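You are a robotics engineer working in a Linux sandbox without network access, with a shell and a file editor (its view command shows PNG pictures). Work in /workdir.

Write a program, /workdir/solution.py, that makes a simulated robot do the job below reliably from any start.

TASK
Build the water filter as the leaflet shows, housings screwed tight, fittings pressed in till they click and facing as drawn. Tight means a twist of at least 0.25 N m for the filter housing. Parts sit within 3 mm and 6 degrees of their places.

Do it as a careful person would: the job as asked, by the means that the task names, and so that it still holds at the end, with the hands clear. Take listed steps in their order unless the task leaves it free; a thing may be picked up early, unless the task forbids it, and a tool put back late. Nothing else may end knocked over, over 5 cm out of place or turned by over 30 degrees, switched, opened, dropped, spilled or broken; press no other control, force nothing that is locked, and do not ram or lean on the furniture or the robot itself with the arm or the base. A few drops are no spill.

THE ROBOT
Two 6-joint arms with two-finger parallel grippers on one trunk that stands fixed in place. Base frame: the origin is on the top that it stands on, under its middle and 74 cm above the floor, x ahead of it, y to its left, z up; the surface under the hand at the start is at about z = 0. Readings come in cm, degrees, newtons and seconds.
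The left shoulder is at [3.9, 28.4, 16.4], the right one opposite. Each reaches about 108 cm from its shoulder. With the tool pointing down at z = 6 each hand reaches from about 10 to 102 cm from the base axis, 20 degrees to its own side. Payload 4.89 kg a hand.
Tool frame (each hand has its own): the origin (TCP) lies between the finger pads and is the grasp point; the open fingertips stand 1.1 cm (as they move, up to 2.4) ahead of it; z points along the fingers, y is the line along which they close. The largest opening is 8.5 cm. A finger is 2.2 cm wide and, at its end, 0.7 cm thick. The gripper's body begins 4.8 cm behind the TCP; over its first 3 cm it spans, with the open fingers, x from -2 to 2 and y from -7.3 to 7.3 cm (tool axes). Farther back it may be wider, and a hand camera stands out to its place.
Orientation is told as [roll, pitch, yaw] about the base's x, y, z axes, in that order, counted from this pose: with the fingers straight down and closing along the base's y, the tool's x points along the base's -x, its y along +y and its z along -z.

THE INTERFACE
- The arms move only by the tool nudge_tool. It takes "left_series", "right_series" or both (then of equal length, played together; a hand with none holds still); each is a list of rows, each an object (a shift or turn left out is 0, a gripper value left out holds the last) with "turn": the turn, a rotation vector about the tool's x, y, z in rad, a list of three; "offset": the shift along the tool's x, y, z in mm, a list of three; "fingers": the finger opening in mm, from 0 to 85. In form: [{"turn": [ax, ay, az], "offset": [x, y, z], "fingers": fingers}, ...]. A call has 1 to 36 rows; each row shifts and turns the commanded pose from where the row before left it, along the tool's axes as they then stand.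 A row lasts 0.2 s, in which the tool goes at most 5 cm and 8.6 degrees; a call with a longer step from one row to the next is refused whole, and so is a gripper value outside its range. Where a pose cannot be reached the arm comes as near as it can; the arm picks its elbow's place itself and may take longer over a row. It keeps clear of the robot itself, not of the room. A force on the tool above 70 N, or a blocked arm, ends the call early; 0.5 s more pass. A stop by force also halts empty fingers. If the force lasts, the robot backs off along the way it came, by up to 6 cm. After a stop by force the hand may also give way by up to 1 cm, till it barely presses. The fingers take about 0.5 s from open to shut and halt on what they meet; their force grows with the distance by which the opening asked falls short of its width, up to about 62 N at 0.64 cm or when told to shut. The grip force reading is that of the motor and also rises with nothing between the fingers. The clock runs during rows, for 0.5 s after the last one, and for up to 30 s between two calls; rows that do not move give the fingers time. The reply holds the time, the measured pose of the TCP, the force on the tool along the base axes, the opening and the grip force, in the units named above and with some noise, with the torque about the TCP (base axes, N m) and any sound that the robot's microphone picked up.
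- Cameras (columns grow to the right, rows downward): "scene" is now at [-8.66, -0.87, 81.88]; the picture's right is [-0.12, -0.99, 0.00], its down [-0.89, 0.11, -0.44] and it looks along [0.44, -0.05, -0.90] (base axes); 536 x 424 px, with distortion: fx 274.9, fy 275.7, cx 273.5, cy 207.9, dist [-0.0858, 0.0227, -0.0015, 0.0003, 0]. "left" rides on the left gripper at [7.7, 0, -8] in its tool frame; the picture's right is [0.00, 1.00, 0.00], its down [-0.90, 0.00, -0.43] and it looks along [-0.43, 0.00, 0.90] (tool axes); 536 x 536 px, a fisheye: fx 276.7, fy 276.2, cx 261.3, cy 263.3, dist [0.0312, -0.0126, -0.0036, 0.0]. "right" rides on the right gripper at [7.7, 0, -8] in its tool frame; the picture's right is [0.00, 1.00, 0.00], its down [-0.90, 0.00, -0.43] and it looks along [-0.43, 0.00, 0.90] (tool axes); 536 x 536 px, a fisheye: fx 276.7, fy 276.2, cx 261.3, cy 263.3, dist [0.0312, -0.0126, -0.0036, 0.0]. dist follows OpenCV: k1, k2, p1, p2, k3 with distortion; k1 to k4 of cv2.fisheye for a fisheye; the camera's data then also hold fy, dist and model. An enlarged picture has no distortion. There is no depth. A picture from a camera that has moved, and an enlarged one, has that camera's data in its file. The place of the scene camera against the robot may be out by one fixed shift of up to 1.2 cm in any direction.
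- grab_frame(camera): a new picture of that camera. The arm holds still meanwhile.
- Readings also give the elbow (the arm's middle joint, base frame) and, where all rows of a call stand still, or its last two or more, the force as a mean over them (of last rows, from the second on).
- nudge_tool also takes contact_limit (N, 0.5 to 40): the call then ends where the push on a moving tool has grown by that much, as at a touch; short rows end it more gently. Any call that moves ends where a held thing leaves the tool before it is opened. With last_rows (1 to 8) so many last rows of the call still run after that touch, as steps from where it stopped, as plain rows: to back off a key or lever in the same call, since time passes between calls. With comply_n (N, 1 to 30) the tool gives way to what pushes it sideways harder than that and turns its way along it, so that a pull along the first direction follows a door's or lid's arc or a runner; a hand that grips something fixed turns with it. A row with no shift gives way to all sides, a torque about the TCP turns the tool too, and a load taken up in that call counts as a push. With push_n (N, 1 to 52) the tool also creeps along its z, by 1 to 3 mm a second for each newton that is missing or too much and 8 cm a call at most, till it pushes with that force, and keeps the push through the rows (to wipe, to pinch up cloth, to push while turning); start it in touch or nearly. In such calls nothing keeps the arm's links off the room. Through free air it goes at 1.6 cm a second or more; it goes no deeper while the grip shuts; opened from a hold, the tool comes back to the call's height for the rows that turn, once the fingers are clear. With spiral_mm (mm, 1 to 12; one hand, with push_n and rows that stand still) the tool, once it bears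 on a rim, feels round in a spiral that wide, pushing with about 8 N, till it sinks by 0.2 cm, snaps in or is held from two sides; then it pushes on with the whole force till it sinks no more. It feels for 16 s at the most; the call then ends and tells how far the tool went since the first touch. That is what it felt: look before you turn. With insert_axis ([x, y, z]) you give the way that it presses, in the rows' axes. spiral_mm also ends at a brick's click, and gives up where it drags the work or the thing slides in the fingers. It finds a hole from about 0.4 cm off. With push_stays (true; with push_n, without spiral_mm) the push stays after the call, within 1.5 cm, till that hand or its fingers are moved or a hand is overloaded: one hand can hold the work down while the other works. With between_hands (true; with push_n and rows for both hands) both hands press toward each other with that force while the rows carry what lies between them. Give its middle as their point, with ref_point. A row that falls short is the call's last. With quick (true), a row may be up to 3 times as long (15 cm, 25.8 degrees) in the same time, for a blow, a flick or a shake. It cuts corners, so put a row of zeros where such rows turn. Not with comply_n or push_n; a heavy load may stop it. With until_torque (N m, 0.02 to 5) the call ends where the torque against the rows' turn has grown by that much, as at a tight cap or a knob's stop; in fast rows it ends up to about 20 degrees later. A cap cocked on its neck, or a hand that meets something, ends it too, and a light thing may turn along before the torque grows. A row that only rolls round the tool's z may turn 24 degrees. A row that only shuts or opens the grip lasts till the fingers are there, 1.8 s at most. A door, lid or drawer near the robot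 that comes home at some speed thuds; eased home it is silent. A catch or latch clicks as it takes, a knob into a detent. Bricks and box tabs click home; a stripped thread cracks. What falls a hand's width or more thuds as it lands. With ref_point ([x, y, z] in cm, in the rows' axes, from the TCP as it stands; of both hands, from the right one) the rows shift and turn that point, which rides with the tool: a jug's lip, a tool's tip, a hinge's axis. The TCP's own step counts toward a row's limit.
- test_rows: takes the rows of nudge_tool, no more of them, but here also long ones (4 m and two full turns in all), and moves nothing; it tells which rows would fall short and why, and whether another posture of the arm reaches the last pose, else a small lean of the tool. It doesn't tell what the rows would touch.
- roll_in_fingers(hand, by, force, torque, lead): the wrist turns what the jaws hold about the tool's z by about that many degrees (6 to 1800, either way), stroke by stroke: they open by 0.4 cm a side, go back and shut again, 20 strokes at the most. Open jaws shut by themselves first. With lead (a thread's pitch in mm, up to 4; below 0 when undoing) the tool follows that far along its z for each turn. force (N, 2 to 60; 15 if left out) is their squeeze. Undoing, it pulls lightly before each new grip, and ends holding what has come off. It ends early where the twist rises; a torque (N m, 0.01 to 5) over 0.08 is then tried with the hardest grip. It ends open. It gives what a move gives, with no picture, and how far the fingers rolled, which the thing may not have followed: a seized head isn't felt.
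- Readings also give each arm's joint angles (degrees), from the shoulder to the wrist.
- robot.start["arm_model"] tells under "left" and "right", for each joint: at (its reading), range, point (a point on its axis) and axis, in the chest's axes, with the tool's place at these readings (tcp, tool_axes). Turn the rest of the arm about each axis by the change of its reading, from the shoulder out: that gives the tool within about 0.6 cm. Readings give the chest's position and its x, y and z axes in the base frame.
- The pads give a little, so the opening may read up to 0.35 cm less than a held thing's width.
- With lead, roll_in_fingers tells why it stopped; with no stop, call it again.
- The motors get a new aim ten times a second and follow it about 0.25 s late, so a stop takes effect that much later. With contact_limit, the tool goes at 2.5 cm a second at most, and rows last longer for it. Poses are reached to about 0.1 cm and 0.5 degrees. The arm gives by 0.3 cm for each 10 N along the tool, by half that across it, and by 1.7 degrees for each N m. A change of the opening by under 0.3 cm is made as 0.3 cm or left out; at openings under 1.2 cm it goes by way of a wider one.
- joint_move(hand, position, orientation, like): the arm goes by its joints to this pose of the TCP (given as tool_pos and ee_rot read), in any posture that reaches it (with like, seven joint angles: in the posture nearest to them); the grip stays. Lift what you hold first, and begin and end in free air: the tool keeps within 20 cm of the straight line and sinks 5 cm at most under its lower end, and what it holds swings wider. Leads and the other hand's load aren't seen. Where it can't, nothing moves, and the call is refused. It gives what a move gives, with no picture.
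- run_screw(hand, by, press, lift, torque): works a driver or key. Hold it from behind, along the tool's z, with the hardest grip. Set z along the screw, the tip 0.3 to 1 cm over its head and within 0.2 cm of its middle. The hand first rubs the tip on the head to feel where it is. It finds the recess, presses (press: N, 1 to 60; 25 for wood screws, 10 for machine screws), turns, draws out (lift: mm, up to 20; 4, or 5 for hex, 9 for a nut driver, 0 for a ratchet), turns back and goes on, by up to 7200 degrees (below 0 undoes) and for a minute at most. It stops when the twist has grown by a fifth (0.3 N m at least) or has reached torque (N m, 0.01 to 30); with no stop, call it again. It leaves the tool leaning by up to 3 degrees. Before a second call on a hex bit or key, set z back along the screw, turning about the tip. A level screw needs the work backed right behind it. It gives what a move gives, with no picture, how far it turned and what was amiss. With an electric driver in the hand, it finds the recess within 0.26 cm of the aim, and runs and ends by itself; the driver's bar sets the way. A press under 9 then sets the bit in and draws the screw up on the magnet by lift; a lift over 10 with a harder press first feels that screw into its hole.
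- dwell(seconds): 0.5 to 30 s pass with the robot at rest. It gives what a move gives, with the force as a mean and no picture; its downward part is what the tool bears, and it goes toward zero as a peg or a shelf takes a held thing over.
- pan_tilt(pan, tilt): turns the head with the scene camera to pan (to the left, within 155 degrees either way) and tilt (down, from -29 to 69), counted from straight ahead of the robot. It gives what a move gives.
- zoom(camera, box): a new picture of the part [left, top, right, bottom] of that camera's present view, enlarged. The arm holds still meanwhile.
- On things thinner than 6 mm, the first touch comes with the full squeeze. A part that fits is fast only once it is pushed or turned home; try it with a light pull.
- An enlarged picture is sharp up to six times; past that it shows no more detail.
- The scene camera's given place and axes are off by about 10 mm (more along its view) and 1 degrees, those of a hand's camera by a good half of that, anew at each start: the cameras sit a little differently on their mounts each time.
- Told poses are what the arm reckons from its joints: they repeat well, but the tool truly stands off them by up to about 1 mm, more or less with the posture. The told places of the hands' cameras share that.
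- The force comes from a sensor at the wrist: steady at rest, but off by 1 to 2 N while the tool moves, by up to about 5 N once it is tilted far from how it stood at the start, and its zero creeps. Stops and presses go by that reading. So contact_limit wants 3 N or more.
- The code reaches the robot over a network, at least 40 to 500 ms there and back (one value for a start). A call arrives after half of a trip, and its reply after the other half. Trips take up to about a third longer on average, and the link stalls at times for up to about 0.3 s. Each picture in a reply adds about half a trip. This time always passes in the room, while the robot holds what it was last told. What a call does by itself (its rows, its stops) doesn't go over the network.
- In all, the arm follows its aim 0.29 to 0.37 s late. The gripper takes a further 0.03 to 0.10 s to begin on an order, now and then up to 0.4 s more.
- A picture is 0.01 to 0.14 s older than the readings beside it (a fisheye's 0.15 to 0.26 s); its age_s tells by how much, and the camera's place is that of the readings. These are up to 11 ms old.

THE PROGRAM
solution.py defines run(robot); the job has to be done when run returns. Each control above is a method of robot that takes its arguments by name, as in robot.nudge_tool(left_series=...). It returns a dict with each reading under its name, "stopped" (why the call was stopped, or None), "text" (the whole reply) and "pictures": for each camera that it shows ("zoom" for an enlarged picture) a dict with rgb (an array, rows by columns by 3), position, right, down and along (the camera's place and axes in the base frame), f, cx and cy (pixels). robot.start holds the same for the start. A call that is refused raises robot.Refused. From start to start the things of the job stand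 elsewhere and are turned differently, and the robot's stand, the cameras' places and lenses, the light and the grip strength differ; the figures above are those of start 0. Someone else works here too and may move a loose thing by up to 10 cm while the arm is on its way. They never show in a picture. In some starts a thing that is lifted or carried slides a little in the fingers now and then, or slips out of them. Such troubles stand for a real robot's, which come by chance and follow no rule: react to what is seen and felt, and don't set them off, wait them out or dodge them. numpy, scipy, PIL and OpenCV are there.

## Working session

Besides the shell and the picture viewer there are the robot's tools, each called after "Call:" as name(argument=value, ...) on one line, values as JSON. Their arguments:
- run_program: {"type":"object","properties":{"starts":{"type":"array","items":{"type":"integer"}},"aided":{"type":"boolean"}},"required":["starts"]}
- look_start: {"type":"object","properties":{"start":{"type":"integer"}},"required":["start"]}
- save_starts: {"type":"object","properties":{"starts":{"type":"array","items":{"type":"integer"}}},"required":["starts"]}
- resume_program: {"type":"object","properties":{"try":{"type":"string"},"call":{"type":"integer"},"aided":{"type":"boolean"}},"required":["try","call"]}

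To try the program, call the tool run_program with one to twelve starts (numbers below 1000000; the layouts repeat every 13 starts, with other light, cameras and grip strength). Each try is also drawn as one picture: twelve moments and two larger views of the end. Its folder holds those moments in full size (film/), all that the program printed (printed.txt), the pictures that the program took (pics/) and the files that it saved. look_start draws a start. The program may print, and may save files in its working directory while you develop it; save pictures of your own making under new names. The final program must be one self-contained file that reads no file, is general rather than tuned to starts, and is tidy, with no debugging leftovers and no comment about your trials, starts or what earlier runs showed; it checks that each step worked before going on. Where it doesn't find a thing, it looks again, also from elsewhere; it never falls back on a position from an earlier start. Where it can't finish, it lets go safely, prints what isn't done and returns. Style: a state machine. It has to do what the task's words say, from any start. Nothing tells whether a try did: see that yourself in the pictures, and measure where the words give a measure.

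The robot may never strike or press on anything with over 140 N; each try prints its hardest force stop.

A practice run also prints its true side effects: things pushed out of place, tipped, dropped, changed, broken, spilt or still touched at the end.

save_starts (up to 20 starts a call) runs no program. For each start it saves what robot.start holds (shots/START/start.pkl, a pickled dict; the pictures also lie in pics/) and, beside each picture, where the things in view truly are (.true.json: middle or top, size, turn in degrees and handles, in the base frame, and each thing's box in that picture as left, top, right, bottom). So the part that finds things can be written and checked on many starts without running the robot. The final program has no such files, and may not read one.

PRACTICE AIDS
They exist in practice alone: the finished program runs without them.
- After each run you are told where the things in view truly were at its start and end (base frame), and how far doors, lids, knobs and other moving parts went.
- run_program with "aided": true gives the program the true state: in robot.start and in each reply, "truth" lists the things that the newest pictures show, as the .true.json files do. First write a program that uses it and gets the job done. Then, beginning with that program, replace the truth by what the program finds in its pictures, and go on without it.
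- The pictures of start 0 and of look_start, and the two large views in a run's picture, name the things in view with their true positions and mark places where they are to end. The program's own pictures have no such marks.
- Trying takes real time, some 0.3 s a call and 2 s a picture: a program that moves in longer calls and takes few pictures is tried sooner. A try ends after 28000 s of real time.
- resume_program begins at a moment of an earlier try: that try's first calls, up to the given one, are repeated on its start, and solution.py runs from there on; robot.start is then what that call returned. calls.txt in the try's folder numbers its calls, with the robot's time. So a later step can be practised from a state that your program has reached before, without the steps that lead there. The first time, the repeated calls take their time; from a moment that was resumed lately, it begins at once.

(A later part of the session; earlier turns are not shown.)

```bash
cd /workdir && cat exp/dev.py exp/lim.py dbg.py sm.sh; ls runs/028_start2 | head -30; ./sm.sh runs/028_start2
```

```text
# ================================================================= development wrapper (not in the final file)
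import pickle, time, traceback, os, functools
np.set_printoptions(suppress=True, precision=2, linewidth=200)
_LOG = open('log.txt', 'w'); _CALLS = open('detail.txt', 'w'); _S = dict(n=0, pics=[], truth=None, t=0.0, k=0)
def log(*a, detail=False):
    line = ' '.join(str(x) for x in a)
    for f in ([_CALLS] if detail else [_CALLS, _LOG]): f.write(line + '\n'); f.flush()
def showT(T): return '%s t%.1f y%.0f' % (T[:3, 3].round(2), tilt(T), np.degrees(np.arctan2(T[1, 0], T[0, 0])))
WORDS = {'gasket': 'gasket', 'white cartridge': 'white filter', 'black cartridge': 'black', 'green cartridge': 'green', 'plug': 'plug', 'housing': 'housing', 'gauge': 'gauge', 'elbow': 'elbow', 'knob': 'knob', 'collar': 'collar', 'spout': 'spout'}
def versus(kind, T):
    c = carry(T, kind.shape.centre)
    tt = [t for t in _S['truth'] or [] if WORDS[kind.name] in t['name'] and (kind.name == 'collar' or 'collar' not in t['name'])]
    if not tt: return ''
    t = min(tt, key=lambda t: np.linalg.norm(c - t['centre']))
    return '| true %s t%s y%s err %s' % (t['centre'], t.get('tilt'), t.get('yaw'), (c - t['centre']).round(2))
def base_versus(T):
    tt = [t for t in _S['truth'] or [] if 'base' in t['name']]
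    return '| true %s y%s' % (tt[0]['centre'][:2], tt[0]['yaw']) if tt else ''

_call = Link.call
def _logged(self, tool, **k):
    _S['n'] += 1
    r = _call(self, tool, **k)
    if r.get('truth'): _S['truth'] = r['truth']
    _S['t'] = r.get('time_s', _S['t'])
    side = 'left' if 'left_series' in k or k.get('camera') == 'left' else 'right'
    if tool == 'nudge_tool':
        rows = k[side + '_series']
        log('   #%d %s %s n%d %s f%s -> %s %s w%.2f g%.0f F%s M%s %s %s' % (_S['n'], tool[:5], side[0], len(rows), {a: b for a, b in k.items() if 'series' not in a and a != 'insert_axis'} or '', rows[-1].get('fingers', ''),
            r[side + '_tool_pos'], r[side + '_ee_rot'], r[side + '_grip_width'], r[side + '_grip_force'], r[side + '_force'], r[side + '_wrist_torque'], r['stopped'] or '', r.get('heard') or ''), detail=True)
        if r.get('heard'): log('      heard', r['heard'], '#%d' % _S['n'])
    elif tool == 'zoom':
        os.makedirs('my', exist_ok=True); cv2.imwrite('my/%04d.jpg' % _S['n'], r['pictures']['zoom']['rgb'][..., ::-1], [cv2.IMWRITE_JPEG_QUALITY, 97, cv2.IMWRITE_JPEG_SAMPLING_FACTOR, cv2.IMWRITE_JPEG_SAMPLING_FACTOR_444])
        _S['pics'].append(dict(n=_S['n'], cam=k['camera'], pic={a: b for a, b in r['pictures']['zoom'].items() if a != 'rgb'}, readings={a: b for a, b in self.readings.items() if a not in ('pictures', 'text')}))
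        log('   #%d zoom %s %s' % (_S['n'], k['camera'], k['box']), detail=True)
    elif tool == 'test_rows' and 'fall short' in r['text']: log('   #%d test_rows: %s' % (_S['n'], r['text'][:300]))
    return r
Link.call = _logged

def snapshot(b):
    w = b.world
    return dict(base=w.base, leaflet=w.leaflet, boards=dict(w.boards), todo=len(b.todo), n=_S['n'], hand=b.hand.side, attempts=b.attempts,
                things=[(t.kind.name, t.T, t.score, [s.name for s in assembly()].index(t.seat.name) if t.seat else None, t.turned) for t in w.things],
                thing=w.things.index(b.thing) if b.thing in w.things else None, cams={h.side: (h.camera.fix, h.camera.white) for h in b.hands})

def probe(cls, name, report):
    f = getattr(cls, name) if cls else globals()[name]
    @functools.wraps(f)
    def g(*a, **k):
        t0 = time.process_time(); r = f(*a, **k)
        text = report(r, *a, **k)
        if text: log('     ', name, text, '(%.1fs)' % (time.process_time() - t0) if time.process_time() - t0 > 2 else '')
        return r
    setattr(cls, name, g) if cls else globals().__setitem__(name, g)

probe(None, 'calibrate', lambda r, cam, *a: '%s q%.2f base %s %s fix %s %s' % (cam.name, r[1], showT(r[0]), base_versus(r[0]), cam.fix[:3, 3].round(2), turn_vector(cam.fix[:3, :3]).round(2)))
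probe(None, 'detect', lambda r, wanted, *a: '%s any=%s' % ([k.name for k in wanted] if len(wanted) < 5 else 'all', a[2:3]) + ''.join('\n          %s %.2f %s %s' % (t.kind.name, t.score, showT(t.T), versus(t.kind, t.T)) for t in r))
probe(Builder, 'review', lambda r, b, v: r and 'GONE ' + str([(t.kind.name, t.centre.round(1)) for t in r]))
probe(Builder, 'follow_base', lambda r, b, v: '%s %.2f %s %s' % (r, agreement(BASE, b.world.base, v, [t.body for t in b.world.things], reach=.08)[0], showT(b.world.base), base_versus(b.world.base)))
probe(Builder, 'measure_grip', lambda r, b, v: '%.2f d%s r%s w%.2f at %s %s' % (b.thing.kind.likeness(b.thing.T, [v], ()), (b.hand.grip @ b.move.grasp.G)[:3, 3].round(2) * 0 + (b.hand.grip - inverse(b.move.grasp.G))[:3, 3].round(2), turn_vector((b.hand.grip @ b.move.grasp.G)[:3, :3]).round(1), b.hand.width, showT(b.thing.T), versus(b.thing.kind, b.thing.T)))
probe(Planner, 'first_move', lambda r, p, *a: '%s n%d ' % (p.thing.kind.name, len(p.worked)) + ('%.2f %s w%.2f gcost%.2f lean%.0f open%.1f -> %s lean%.0f' % (r.cost, r.hand.side, r.grasp.width, r.grasp.cost, 180 - tilt(r.source @ r.grasp.G), r.opening, r.seat.name, 180 - tilt(r.target @ r.grasp.G)) if r else 'None'))
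probe(Builder, 'release', lambda r, b: 'at %s %s' % (showT(b.thing.T), 'height %.2f' % (b.thing.T - b.frame @ b.move.target)[2, 3]))
probe(Builder, 'tighten', lambda r, b: '%s turned %.0f' % (r, b.thing.turned))
probe(Builder, 'wrench', lambda r, b: '%s %s' % (r[0].side, r[1:]))
_fit = fit
def fit(shape, T, views, reaches, slack, others=(), tint=None, axes=None):
    r = _fit(shape, T, views, reaches, slack, others, tint, axes)
    caller = traceback.extract_stack(limit=2)[0].name
    if caller in ('pick', 'align', 'press', 'screw'):
        kind = [k for k in KINDS.values() if k.shape is shape]
        log('      fit in', caller, 'moved', (carry(r, shape.centre) - carry(T, shape.centre)).round(2), turn_vector(r[:3, :3] @ T[:3, :3].T).round(1), 'agree %.2f vis %.2f' % agreement(shape, r, views, others, tint),
            '%.2f %s' % (_S['b'].thing.kind.likeness(r, views, others), versus(_S['b'].thing.kind, r)) if caller in ('pick', 'screw') else '')
    return r

def run(robot):
    t0 = time.time(); state = 'overview'
    if robot.start['time_s'] > 0:
        folder, k = open('/workdir/resume.txt').read().split()
        first, now = pickle.load(open(folder + '/start.pkl', 'rb')), robot.start
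        snap = pickle.load(open(folder + '/states.pkl', 'rb'))[int(k)]; state, snap = snap['next'], snap['after']
        pickle.dump(first, open('start.pkl', 'wb'))
        import types
        b = Builder(types.SimpleNamespace(start=first)); b.link.robot = robot; w = b.world; _S['n'] = snap['n']
        b.link.readings = robot.dwell(seconds=0.5); _S['n'] += 1
        w.base, w.leaflet, w.boards = snap['base'], snap['leaflet'], snap['boards']; w.set_room(); seats = b.todo; b.todo = seats[len(seats) - snap['todo']:]
        for name, T, score, seat, turned in snap['things']:
            t = Thing(KINDS[name], T, score); t.seat = None if seat is None else seats[seat]; t.turned = turned; w.things.append(t)
        b.thing = None if snap['thing'] is None else w.things[snap['thing']]
        for h in b.hands:
            h.camera.fix, h.camera.white = snap['cams'][h.side]; h.aim = h.T
            if h.side == snap['hand']: b.hand = h
    else:
        pickle.dump(dict(robot.start), open('start.pkl', 'wb')); b = Builder(robot); _S['truth'] = robot.start.get('truth')
    _S['b'] = b; states = []; state = getattr(b, state); limits = dict(STOP_AT=None, MAX_TROUBLE=99, MAX_TIME=5400)
    limits.update(globals().get('DEV', {})); troubles = 0
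    try:
        while state:
            name, before, c0 = state.__name__, snapshot(b), time.process_time(); _S['pics'] = []
            log('[%d] %s #%d t%.0f real%.0f %s' % (len(states), name, _S['n'], _S['t'], time.time() - t0, b.seat.name if b.todo else ''))
            try:
                state = state()
            except Trouble as trouble:
                log('  !!! TROUBLE', trouble); troubles += 1
                state = b.recover
            finally:
                states.append(dict(name=name, before=before, after=snapshot(b), pics=_S['pics'], next=state and state.__name__))
                pickle.dump(states, open('states.pkl', 'wb'))
            if name == 'inspect' and b.thing: log('      seen %.2f %s off %s %s' % (b.thing.score, showT(b.thing.T), (b.thing.T - b.world.base @ b.seat.T)[:3, 3].round(2), versus(b.thing.kind, b.thing.T)))
            if name == 'overview': log('      base', showT(b.world.base), base_versus(b.world.base)) if b.world.base is not None else 0
            if (b.todo and name == 'accept' and b.seat.name == limits['STOP_AT']) or troubles > limits['MAX_TROUBLE'] or time.time() - t0 > limits['MAX_TIME']:
                log('STOP'); break
    except Exception:
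        log(traceback.format_exc()); print(traceback.format_exc()[-600:])
    log('END todo', len(b.todo), 'troubles', troubles, 't%.0f real%.0f' % (_S['t'], time.time() - t0))
    print('END todo', len(b.todo), 'troubles', troubles, 'real %.0f' % (time.time() - t0))
DEV=dict(MAX_TROUBLE=6,MAX_TIME=2700)
# offline: rebuild views and world of a state of a run
from ov import *
import types
def load(run):
    if not os.path.isdir(run): run=sorted(glob.glob('runs/*%s'%run))[-1]
    st=pickle.load(open(run+'/start.pkl','rb')); S=pickle.load(open(run+'/states.pkl','rb')); return run,st,S
def state(run,k,when='after'):
    run,st,S=load(run); b=Builder(types.SimpleNamespace(start=st,Refused=KeyError)); w=b.world; snap=S[k][when]; seats=b.todo; b.todo=seats[len(seats)-snap['todo']:]
    w.base,w.leaflet,w.boards=snap['base'],snap['leaflet'],snap['boards']
    if w.boards: w.set_room()
    for name,T,score,seat,turned in snap['things']:
        t=Thing(KINDS[name],T,score); t.seat=None if seat is None else seats[seat]; t.turned=turned; w.things.append(t)
    b.thing=None if snap['thing'] is None else w.things[snap['thing']]
    H={h.side:h for h in b.hands}; b.hand=H[snap['hand']]; V=[]
    for h in b.hands: h.camera.fix,h.camera.white=S[k]['after']['cams'][h.side]
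    for p in S[k]['pics']:
        b.link.readings=p['readings']; f=run+'/my/%04d.jpg'%p['n']
        cam=H[p['cam']].camera if p['cam'] in H else Camera('scene',st['pictures']['scene'])
        v=View(cam,dict(p['pic'],rgb=cv2.imread(f)[...,::-1].copy()),b.hands[0].pieces()+b.hands[1].pieces()); v.n=p['n']; v.truth=p['readings'].get('truth')
        if p['cam'] in H: v.tool=H[p['cam']].T; v.w=H[p['cam']].width
        V.append(v)
    for h in b.hands: h.aim=h.T
    return b,V
if __name__=='__main__':
    ims=[]
    for a in sys.argv[2:]:
        b,V=state(sys.argv[1],int(a))
        for v in V:
            im=draw(v,[] if os.environ.get('RAW') else [t.body+((0,0,255) if t is b.thing else (0,255,255),) for t in b.world.things]+[(BASE,b.world.base,(0,255,0))],float(os.environ.get('S',.9)))
            cv2.putText(im,'[%s] #%d'%(a,v.n),(3,16),0,.5,(255,255,0),1); ims.append(im)
    sheet(ims,min(len(ims),int(os.environ.get('C',3))),'v/a.png')
#!/bin/bash
# compact summary of a run folder: state sequence per seat, troubles
for d in "$@"; do echo "== $d"; python3 - $d <<'P'
import sys,re
seat=None; line=''; A={'choose':'c','locate':'l','pick':'P','bring':'b','align':'a','insert':'I','hook':'H','inspect':'i','press':'R','screw':'S','accept':'.','recover':'!','seek':'s','survey':'V','overview':'O','finish':'F'}
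out=[]
for l in open(sys.argv[1]+'/log.txt'):
    m=re.match(r'\[(\d+)\] (\w+) #(\d+) t(\d+) real(\d+) ?(.*)',l)
    if m:
        if m[6]!=seat: seat=m[6]; out.append(' %s[%s]:'%(''.join(w[:3] for w in seat.split()[:1])+(seat.split()[-2][0] if 'dot' in seat else ''),m[1]))
        out.append(A.get(m[2],'<'+m[2]+'>')); k=m[1]
    elif 'TROUBLE' in l: out.append('{%s %s}'%(k,l.split('TROUBLE')[1].strip()[:70]))
    elif 'GONE' in l: out.append('{%s GONE}'%k)
    elif 'heard' in l and 'snap' not in l: out.append('{%s}'%l.strip())
    elif l.startswith('END') or 'Error' in l: out.append(' '+l.strip())
print(''.join(out))
P
done
calls.txt
detail.txt
film
film.png
log.txt
my
pics
printed.txt
solution.py
start.pkl
states.pkl
== runs/028_start2
 gasw[0]:OVsclPbaHiRiRi. gasb[15]:clPbaHiRiRiRiRiRiRiRiRiRi. gasg[41]:clPbaHiRiRiRiRiRi. whiw[59]:clPbaIi. blab[67]:clPbaIi. greg[75]:clPbaIi. pluw[83]:clPbaIi. plub[91]:clPbaIiPbaIi. plug[104]:clPbaIi. houw[112]:clPbaIiS. houb[121]:clPbaIiS. houg[130]:clPbaIiS. gau[139]:clPb{142 there is no clear way to carry the part}!b{144 there is no clear way to carry the part}!clPbaIclPbaI. elb[159]:clPbaI. kno[166]:clPbaIiPbaIiPbaIiPbaIiPbaIiPbaI END todo 3 troubles 2 t1790 real2752
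```

```bash
cd /workdir && sed -n '/^\[166\]/,/^\[178\]/p' runs/028_start2/log.txt | cut -c1-210; echo; sed -n '/^\[170\]/,/^\[172\]/p' runs/028_start2/detail.txt | cut -c1-210; echo; sed -n '/ knob$/,$p' runs/028_start0/detail.txt | sed -n '/align/,/accept/p' | cut -c1-210
```

```text
[166] choose #930 t1450 real2112 knob
[167] locate #930 t1450 real2112 knob
      detect ['knob'] any=(False,)
          knob 0.71 [ 38.39 -49.82   1.34] t90.7 y-83  (2.3s)
[168] pick #939 t1463 real2125 knob
      first_move knob n157 3.32 right w2.44 gcost0.18 lean31 open4.0 -> knob lean60 (2.4s)
      fit in pick moved [0.02 0.03 0.  ] [0. 0. 0.] agree 0.72 vis 1.00 0.72 
      measure_grip 0.80 d[-0.04  0.03  0.1 ] r[ 0.1 -0.4 -0.4] w2.59 at [ 38.4  -49.82   4.4 ] t90.2 y91  
[169] bring #949 t1480 real2142 knob
      first_move knob n2 2.59 right w2.44 gcost0.00 lean150 open2.4 -> knob lean60 
      measure_grip 0.69 d[0.   0.04 0.14] r[ 0.1 -0.4 -0.4] w2.59 at [ 37.79 -11.88  15.11] t0.2 y-67  
      follow_base True 0.79 [28.01 -1.22 -0.  ] t0.0 y-37 | true [28.0, -1.4] y-36.0 
[170] align #954 t1490 real2157 knob
      measure_grip 0.70 d[-0.06  0.04  0.15] r[ 0.2 -3.7 -0.5] w2.59 at [ 37.75 -12.05   5.61] t3.2 y-67  
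      fit in align moved [-0.06 -0.02  0.05] [-0.  -0.1  0.2] agree 0.89 vis 0.50 
[171] insert #958 t1497 real2165 knob
      release at [ 37.89 -11.94   5.09] t0.5 y-67 height 1.19 
[172] inspect #962 t1519 real2237 knob
      follow_base True 0.88 [27.88 -1.3  -0.  ] t0.0 y-36 | true [28.0, -1.4] y-36.0 
      seen 0.67 [ 37.79 -11.88   5.07] t1.4 y-36 off [-0.01  0.07  1.23] 
[173] pick #966 t1522 real2241 knob
      first_move knob n2 1.06 right w2.44 gcost0.02 lean1 open4.0 -> knob lean0 
      fit in pick moved [-0.02  0.03  0.  ] [ 0.  0. -0.] agree 0.74 vis 1.00 0.74 
      measure_grip 0.75 d[-0.08  0.03 -0.01] r[ 0.2 -0.  -0.4] w2.48 at [ 37.72 -11.87   8.29] t1.3 y135  
[174] bring #977 t1536 real2256 knob
      first_move knob n2 1.03 right w2.44 gcost0.00 lean1 open2.4 -> knob lean0 
      measure_grip 0.48 d[-0.08  0.04  0.01] r[ 0.2  0.  -0.4] w2.48 at [ 37.77 -12.    15.2 ] t0.0 y99  
      follow_base True 0.86 [27.98 -1.26 -0.  ] t0.0 y-37 | true [28.0, -1.4] y-36.0 
[175] align #981 t1540 real2263 knob
      measure_grip 0.46 d[-0.06  0.05  0.04] r[ 0.3  0.2 -0.4] w2.48 at [ 37.89 -12.01   5.3 ] t0.2 y98  
      fit in align moved [-0.06  0.03 -0.02] [ 0.  -0.   0.1] agree 0.75 vis 0.08 
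      measure_grip 0.47 d[-0.07  0.06  0.04] r[ 0.3  0.3 -0.4] w2.48 at [ 37.76 -11.94   5.44] t0.3 y98  
      fit in align moved [-0.03  0.01 -0.02] [ 0. -0.  0.] agree 0.77 vis 0.09 
[176] insert #989 t1551 real2276 knob
      release at [ 37.83 -11.85   5.02] t0.3 y99 height 1.23 
[177] inspect #993 t1573 real2341 knob
      follow_base True 0.82 [27.9  -1.27 -0.  ] t0.0 y-36 | true [28.0, -1.4] y-36.0 
      seen 0.67 [ 37.82 -11.84   5.08] t2.4 y-36 off [-0.01  0.07  1.24] 
[178] pick #997 t1576 real2345 knob

[170] align #954 t1490 real2157 knob
   #955 nudge r n2  f -> [38.71, -13.93, 16.93] [1.2, -59.5, 112.2] w2.59 g57 F[0.5, 2.4, -0.8] M[-0.08, 0.12, 0.25]  
   #956 nudge r n20 {'contact_limit': 6} f -> [38.66, -14.01, 7.38] [1.2, -59.5, 112.2] w2.59 g57 F[1.2, 2.0, -0.3] M[-0.1, 0.12, 0.29]  
   #957 zoom right [139, 200, 363, 425]
      measure_grip 0.70 d[-0.06  0.04  0.15] r[ 0.2 -3.7 -0.5] w2.59 at [ 37.75 -12.05   5.61] t3.2 y-67  
      fit in align moved [-0.06 -0.02  0.05] [-0.  -0.1  0.2] agree 0.89 vis 0.50 
   #958 nudge r n2  f -> [38.59, -13.84, 7.47] [0.5, -56.2, 112.8] w2.59 g57 F[0.8, 1.6, -0.9] M[-0.04, 0.13, 0.23]  
[171] insert #958 t1497 real2165 knob
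   #959 nudge r n11 {'contact_limit': 5} f -> [38.63, -13.82, 7.0] [0.4, -56.2, 112.9] w2.59 g57 F[1.0, 1.5, -0.4] M[0.05, 0.17, 0.2] stopped in row 5 (right hand): the force on the tool changed by as much as w
   #960 nudge r n2 {'push_n': 20, 'spiral_mm': 4} f -> [38.75, -13.82, 6.96] [0.4, -56.7, 112.9] w2.59 g56 F[-1.0, 4.0, 7.7] M[0.17, 0.26, 0.22]  
   #961 nudge r n1  f32.9 -> [38.75, -13.83, 6.95] [0.5, -56.7, 112.8] w3.24 g0 F[0.6, 1.9, -1.3] M[0.01, 0.15, 0.21]  
   #962 nudge r n5  f -> [39.67, -16.13, 8.49] [0.7, -56.2, 112.6] w3.24 g0 F[1.0, 2.7, -0.6] M[-0.15, 0.16, 0.31]  
      release at [ 37.89 -11.94   5.09] t0.5 y-67 height 1.19 
[172] inspect #962 t1519 real2237 knob

[158] align #845 t1702 real2614 knob
   #846 nudge r n20 {'contact_limit': 6} f -> [15.72, 4.11, 8.56] [0.1, -0.1, 115.3] w2.57 g61 F[-0.7, 0.6, 1.5] M[-0.1, -0.09, 0.0]  
   #847 zoom right [142, 191, 379, 428]
      measure_grip 0.28 d[-0.09  0.06  0.07] r[-0.2 -0.2 -0.1] w2.57 at [15.62  4.17  5.53] t0.4 y115  
      fit in align moved [ 0.   -0.01 -0.01] [-0. -0.  0.] agree 0.76 vis 0.30 
   #848 nudge r n2  f -> [15.82, 4.09, 8.58] [0.1, -0.1, 115.3] w2.57 g61 F[-0.8, 0.2, 1.6] M[-0.06, -0.1, 0.0]  
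   #849 nudge r n2  f -> [15.81, 4.1, 8.49] [0.1, -0.1, 115.3] w2.57 g60 F[-1.0, 0.5, 1.5] M[-0.11, -0.14, 0.01]  
[159] insert #849 t1711 real2623 knob
   #850 nudge r n11 {'contact_limit': 5} f -> [15.82, 4.06, 7.78] [0.1, 0.0, 115.3] w2.57 g61 F[-1.7, -0.8, 0.8] M[-0.11, -0.07, 0.01] stopped in row 6 (right hand): the force on the tool changed by as much as 
   #851 nudge r n2 {'push_n': 20, 'spiral_mm': 4} f -> [15.71, 4.14, 6.91] [-1.1, 0.2, 115.2] w2.57 g60 F[-1.3, 0.4, 3.2] M[-0.14, -0.17, 0.0] stopped in row 2 (right hand): it sank and bears again, or is held 
   #852 nudge r n13 {'contact_limit': 25} f -> [15.7, 4.13, 6.73] [-1.0, 0.2, 115.1] w2.57 g60 F[-0.4, 1.3, 2.0] M[-0.12, -0.08, -0.03] stopped in row 7 (right hand): the force on the tool changed by as much as
      heard snap #852
   #853 nudge r n1  f32.699999999999996 -> [15.7, 4.12, 6.73] [-1.0, 0.2, 115.1] w3.23 g0 F[-0.6, 0.6, 1.2] M[-0.1, -0.08, -0.01]  
   #854 nudge r n5  f -> [15.66, 4.11, 9.75] [-1.0, 0.1, 115.1] w3.23 g0 F[-0.9, 0.5, 1.1] M[-0.1, -0.13, -0.01]  
      release at [15.66  4.2   3.7 ] t0.8 y115 height -0.13 
[160] accept #854 t1728 real2669 knob
```

```bash
cd /workdir && RAW=1 S=.8 C=3 python3 dbg.py 028_start2 167 168 172 && cp v/a.png v/b.png && ./sm.sh runs/028_start0 && RAW=1 S=.8 C=3 python3 dbg.py 028_start0 155 156 157
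```

```text
== runs/028_start0
 gasw[0]:OVsssclPbaHiRi. gasb[15]:clPbaHiRi. gasg[25]:clPbaHiRi. whiw[35]:clPbaIi. blab[43]:clPbaIi. greg[51]:clPbaIi. pluw[59]:clPbaIi. plub[67]:clPbaIi. plug[75]:clPbaIi. houw[83]:clPbaIiS. houb[92]:clPbaIiS. houg[101]:clPbaIiS. gau[110]:clPb{113 there is no clear way to carry the part}!baIclPbaI. elb[125]:clPbaIclP{133 the part is no longer where it was}!clss{138 GONE}ssclPbaIclPbaI. kno[154]:clPbaI. col[161]:clP END todo 2 troubles 2 t1770 real2706
```

View /workdir/v/b.png

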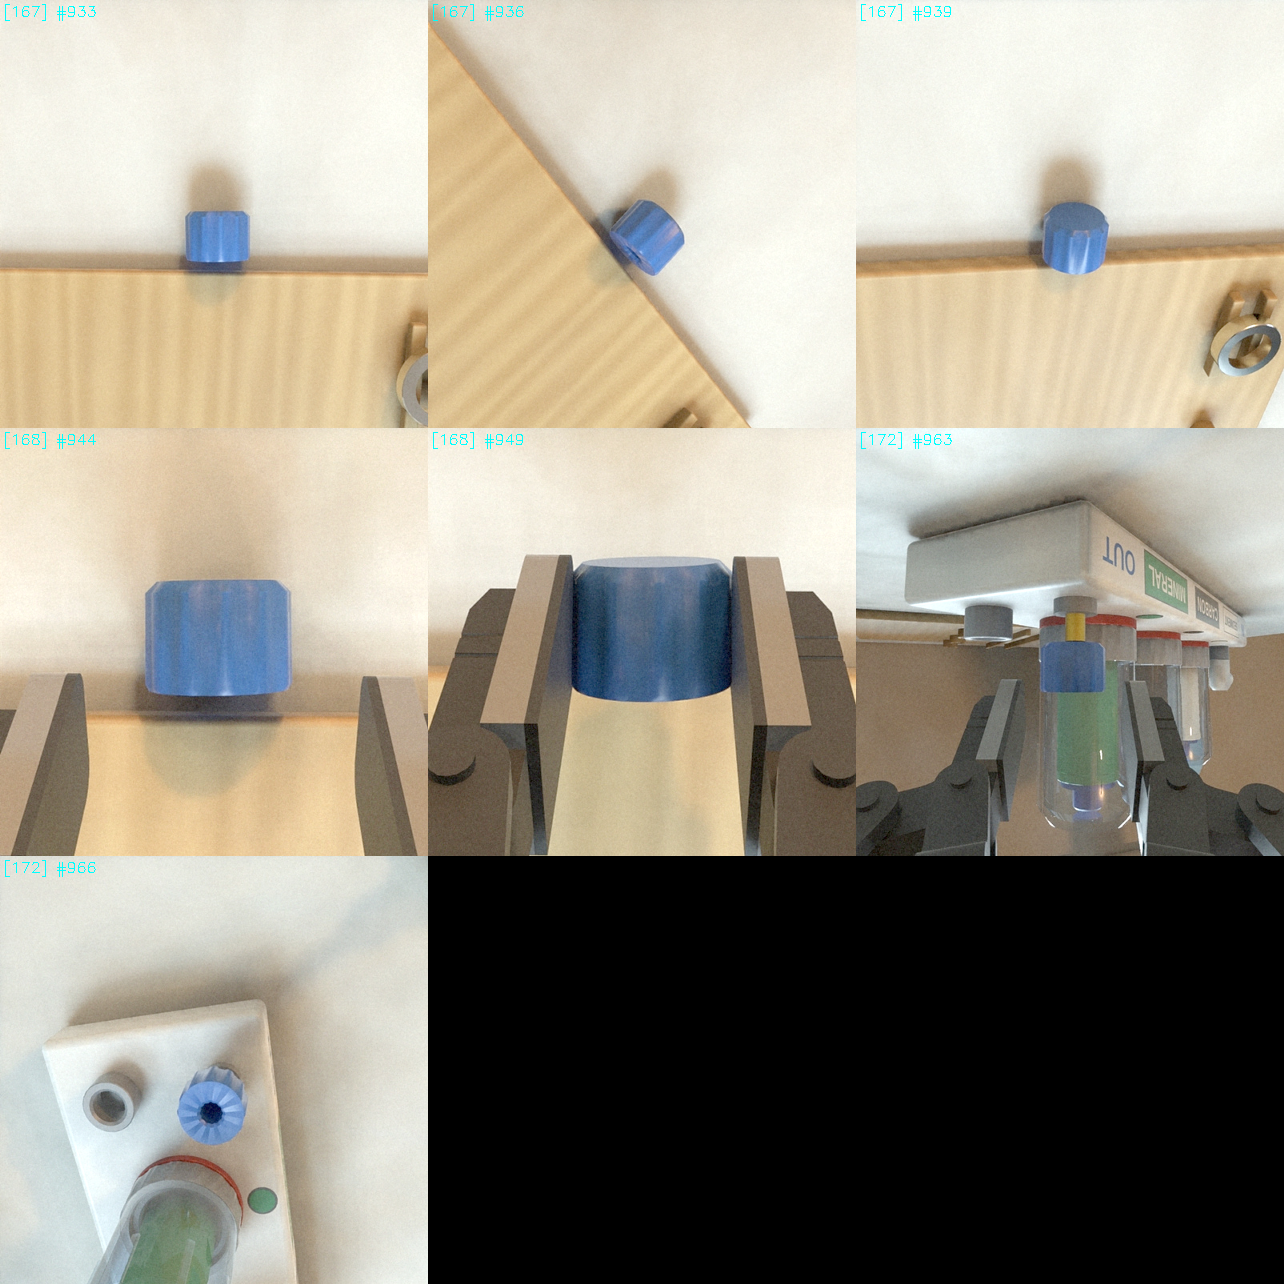

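View /workdir/v/a.png

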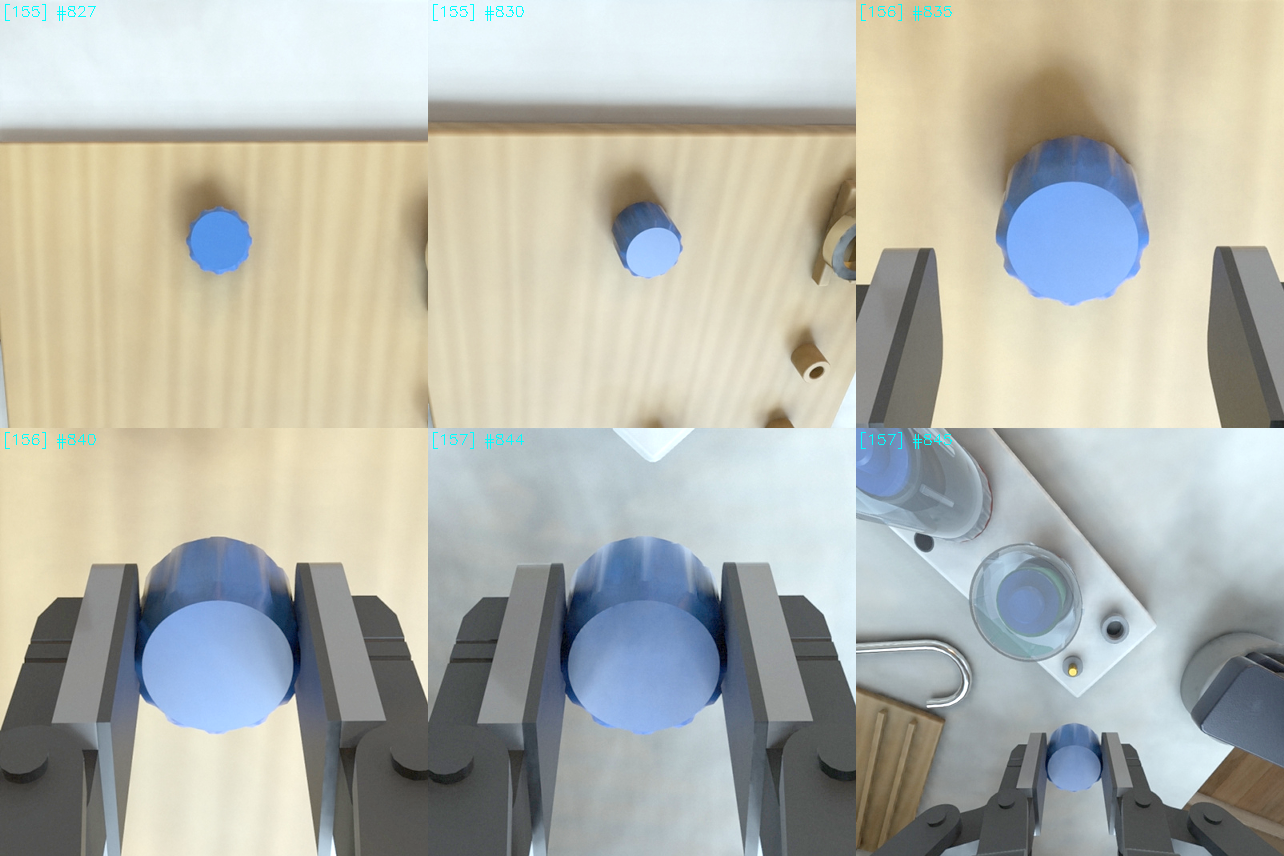

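```bash
cd /workdir && sed -n '/^\[7\]/,/^\[59\]/p' runs/028_start2/log.txt | grep -E "seen|release|measure" | cut -c1-170; sed -n '/^\[22\]/,/^\[25\]/p' runs/028_start2/detail.txt | cut -c1-210; S=.8 C=3 python3 dbg.py 028_start2 23 25 39
```

```text
      measure_grip 0.82 d[ 0.01  0.03 -0.18] r[-0.4 -1.8 -0. ] w0.68 at [21.23  3.59  5.43] t0.3 y174 | true [21.2, 3.6, 5.5] t2 y-99.0 err [ 0.03 -0.01  0.18] 
      release at [21.3   3.59  4.99] t5.1 y174 height 1.80 
      seen 0.84 [21.32  3.57  4.73] t4.9 y-36 off [ 0.   -0.08  1.53] | true [21.3, 3.7, 5.0] t6 y-98.0 err [ 0.03 -0.11 -0.02]
      seen 0.90 [21.4   3.54  3.51] t6.8 y-36 off [ 0.07 -0.08  0.31] | true [21.3, 3.7, 3.5] t0 y-98.0 err [ 0.07 -0.15  0.26]
      seen 0.77 [21.35  3.58  3.26] t0.8 y-36 off [ 0.03 -0.08  0.06] | true [21.3, 3.7, 3.5] t0 y-98.0 err [ 0.05 -0.12  0.01]
      measure_grip 0.84 d[ 0.01  0.   -0.11] r[-0.1 -1.8  0.4] w0.68 at [30.33 20.08  5.08] t1.8 y179 | true [30.3, 20.1, 5.2] t0 y-92.0 err [ 0.03 -0.02  0.13] 
      measure_grip 0.85 d[ 0.03  0.03 -0.17] r[-0.1 -1.9  0.4] w0.68 at [28.26 -1.34  6.49] t0.1 y174 | true [28.3, -1.3, 6.6] t2 y-97.0 err [-0.04 -0.04  0.14] 
      measure_grip 0.81 d[ 0.02  0.04 -0.15] r[-0.1 -1.8  0.4] w0.68 at [28.1  -1.3   5.44] t0.2 y174 | true [28.1, -1.3, 5.5] t2 y-97.0 err [0.   0.   0.19] 
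      release at [28.17 -1.41  4.97] t4.7 y174 height 1.76 
      seen 0.85 [28.19 -1.45  4.78] t6.1 y-36 off [ 0.01 -0.06  1.58] | true [28.2, -1.3, 4.9] t7 y-97.0 err [-0.   -0.12  0.13]
      seen 0.86 [28.28 -1.43  3.49] t4.4 y-36 off [ 0.08 -0.02  0.29] | true [28.2, -1.3, 3.5] t0 y-97.0 err [ 0.07 -0.14  0.24]
      seen 0.86 [28.25 -1.47  3.51] t4.0 y-36 off [ 0.08 -0.02  0.32] | true [28.2, -1.3, 3.5] t0 y-97.0 err [ 0.04 -0.16  0.26]
      seen 0.88 [28.23 -1.47  3.51] t1.3 y-36 off [ 0.07 -0.02  0.31] | true [28.2, -1.3, 3.5] t0 y-97.0 err [ 0.03 -0.17  0.26]
      seen 0.86 [28.19 -1.46  3.48] t5.0 y-36 off [ 0.06 -0.02  0.28] | true [28.2, -1.3, 3.5] t0 y-97.0 err [ 0.01 -0.16  0.23]
      seen 0.88 [28.21 -1.49  3.47] t2.0 y-36 off [ 0.08 -0.02  0.27] | true [28.2, -1.3, 3.5] t0 y-97.0 err [ 0.01 -0.18  0.22]
      seen 0.88 [28.16 -1.47  3.53] t4.3 y-36 off [ 0.05 -0.02  0.33] | true [28.2, -1.3, 3.5] t0 y-97.0 err [-0.03 -0.17  0.27]
      seen 0.91 [28.24 -1.47  3.4 ] t0.9 y-36 off [ 0.08 -0.02  0.21] | true [28.2, -1.3, 3.5] t0 y-97.0 err [ 0.04 -0.16  0.15]
      seen 0.88 [28.17 -1.47  3.46] t5.1 y-36 off [ 0.07 -0.01  0.26] | true [28.2, -1.3, 3.5] t0 y-97.0 err [-0.   -0.17  0.21]
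      seen 0.92 [28.23 -1.46  3.33] t0.7 y-36 off [ 0.07 -0.02  0.13] | true [28.2, -1.3, 3.5] t0 y-97.0 err [ 0.03 -0.15  0.08]
      measure_grip 0.77 d[ 0.05  0.07 -0.15] r[-0.  -1.3  0.1] w0.68 at [30.7  35.59  5.1 ] t1.5 y0 | true [30.6, 35.7, 5.2] t0 y-88.0 err [ 0.11 -0.11  0.15] 
      measure_grip 0.82 d[ 0.09  0.1  -0.14] r[-0.   0.7  0.1] w0.68 at [35.17 -6.32  6.43] t2.0 y-6 | true [35.1, -6.2, 6.5] t4 y-94.0 err [ 0.06 -0.12  0.18] 
      measure_grip 0.83 d[ 0.06  0.1  -0.11] r[-0.   0.7  0.1] w0.68 at [35.02 -6.47  5.41] t0.5 y-6 | true [35.0, -6.3, 5.5] t2 y-94.0 err [ 0.02 -0.17  0.16] 
      release at [34.97 -6.43  5.  ] t4.8 y-6 height 1.80 
      seen 0.90 [35.   -6.4   4.75] t5.9 y-36 off [-0.    0.08  1.55] | true [34.9, -6.3, 4.9] t7 y-95.0 err [ 0.08 -0.12  0.09]
      seen 0.86 [35.   -6.53  3.49] t3.9 y-36 off [ 0.   -0.05  0.29] | true [35.0, -6.4, 3.5] t0 y-95.0 err [ 0.   -0.14  0.24]
      seen 0.85 [34.99 -6.56  3.6 ] t5.5 y-36 off [-0.01 -0.1   0.41] | true [35.0, -6.4, 3.5] t0 y-95.0 err [ 0.01 -0.15  0.35]
      seen 0.90 [35.01 -6.53  3.57] t2.7 y-36 off [ 0.01 -0.09  0.38] | true [35.0, -6.4, 3.5] t0 y-95.0 err [ 0.   -0.12  0.32]
      seen 0.86 [35.   -6.5   3.55] t3.0 y-36 off [-0.01 -0.09  0.36] | true [35.0, -6.4, 3.5] t0 y-95.0 err [ 0.   -0.08  0.3 ]
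      seen 0.80 [35.05 -6.47  3.38] t4.5 y-36 off [ 0.01 -0.09  0.18] | true [35.0, -6.4, 3.5] t0 y-95.0 err [ 0.03 -0.09  0.13]
[22] press #145 t218 real543 gasket at the black dot
   #146 nudge l n1  f48.0 -> [34.06, -1.32, 18.98] [-0.4, 12.0, -0.2] w4.79 g0 F[-0.5, -0.1, 0.6] M[0.01, -0.08, 0.02]  
   #148 nudge l n1  f -> [32.06, -1.34, 15.42] [-1.2, 8.1, -6.6] w4.79 g0 F[-0.6, 0.0, 1.4] M[0.0, -0.13, 0.03]  
   #149 nudge l n4 {'contact_limit': 12} f -> [28.13, -1.43, 8.4] [0.0, 0.5, -20.6] w4.79 g0 F[0.2, -0.2, 1.0] M[0.04, 0.02, 0.0]  
   #150 zoom left [162, 188, 369, 396]
      fit in press moved [0.02 0.01 0.01] [-0. -0. -0.] agree 0.85 vis 0.73 
   #151 nudge l n2  f -> [28.22, -1.28, 7.95] [0.0, 0.5, -20.5] w4.79 g0 F[0.0, -0.3, 1.0] M[0.05, -0.01, 0.0]  
   #152 nudge l n2  f -> [28.24, -1.39, 8.04] [0.0, 0.5, -20.6] w4.79 g0 F[0.0, -0.1, 0.9] M[0.01, 0.0, 0.0]  
   #153 nudge l n7 {'contact_limit': 35} f -> [28.2, -1.41, 5.8] [0.0, 0.2, -20.6] w4.97 g9 F[-5.7, 3.1, 32.7] M[0.2, 0.08, 0.05]  
   #154 nudge l n4  f -> [28.18, -1.36, 9.4] [-0.1, 0.2, -20.6] w4.79 g0 F[0.1, 0.0, 0.6] M[0.01, 0.03, -0.01] stopped in row 3 (left hand): the held thing left the tool; the commanded pose is now the measured 
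[23] inspect #154 t230 real554 gasket at the black dot
   #155 zoom left [117, 129, 411, 423]
   #157 nudge l n6  f -> [34.04, -1.39, 19.03] [0.1, 12.2, 0.0] w4.79 g0 F[-0.3, 0.3, 0.9] M[-0.05, -0.06, 0.02]  
   #158 zoom left [162, 97, 365, 299]
      follow_base True 0.83 [28.21 -1.41 -0.  ] t0.0 y-36 | true [28.1, -1.3] y-36.0 
      seen 0.86 [28.28 -1.43  3.49] t4.4 y-36 off [ 0.08 -0.02  0.29] | true [28.2, -1.3, 3.5] t0 y-97.0 err [ 0.07 -0.14  0.24]
[24] press #158 t232 real558 gasket at the black dot
   #159 nudge l n1  f48.0 -> [34.05, -1.39, 19.03] [0.1, 12.1, 0.0] w4.79 g0 F[-0.2, 0.4, 0.9] M[-0.06, -0.05, 0.03]  
   #161 nudge l n4  f -> [31.29, -1.43, 14.02] [-2.3, 5.8, -23.7] w4.79 g0 F[0.4, -0.1, 1.2] M[0.02, 0.04, 0.02]  
   #162 nudge l n6 {'contact_limit': 12} f -> [28.21, -1.47, 8.32] [0.1, 0.0, -50.7] w4.79 g0 F[0.3, -0.2, 0.9] M[0.03, 0.04, 0.0]  
   #163 zoom left [161, 187, 370, 396]
      fit in press moved [-0.03  0.04  0.02] [-0.1 -0.1 -0. ] agree 0.84 vis 0.85 
   #164 nudge l n2  f -> [28.19, -1.34, 8.0] [0.1, 0.1, -50.6] w4.79 g0 F[0.5, -0.3, 1.1] M[0.05, 0.08, 0.0]  
   #165 nudge l n7 {'contact_limit': 35} f -> [28.21, -1.37, 5.8] [0.0, 0.0, -50.6] w4.97 g10 F[-6.1, 6.9, 32.8] M[0.2, 0.21, 0.01]  
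   #166 nudge l n4  f -> [28.19, -1.34, 9.74] [0.1, -0.1, -50.6] w4.79 g0 F[0.1, 0.0, 0.3] M[0.0, 0.02, -0.01] stopped in row 4 (left hand): the held thing left the tool; the commanded pose is now the measured 
[25] inspect #166 t243 real568 gasket at the black dot
```

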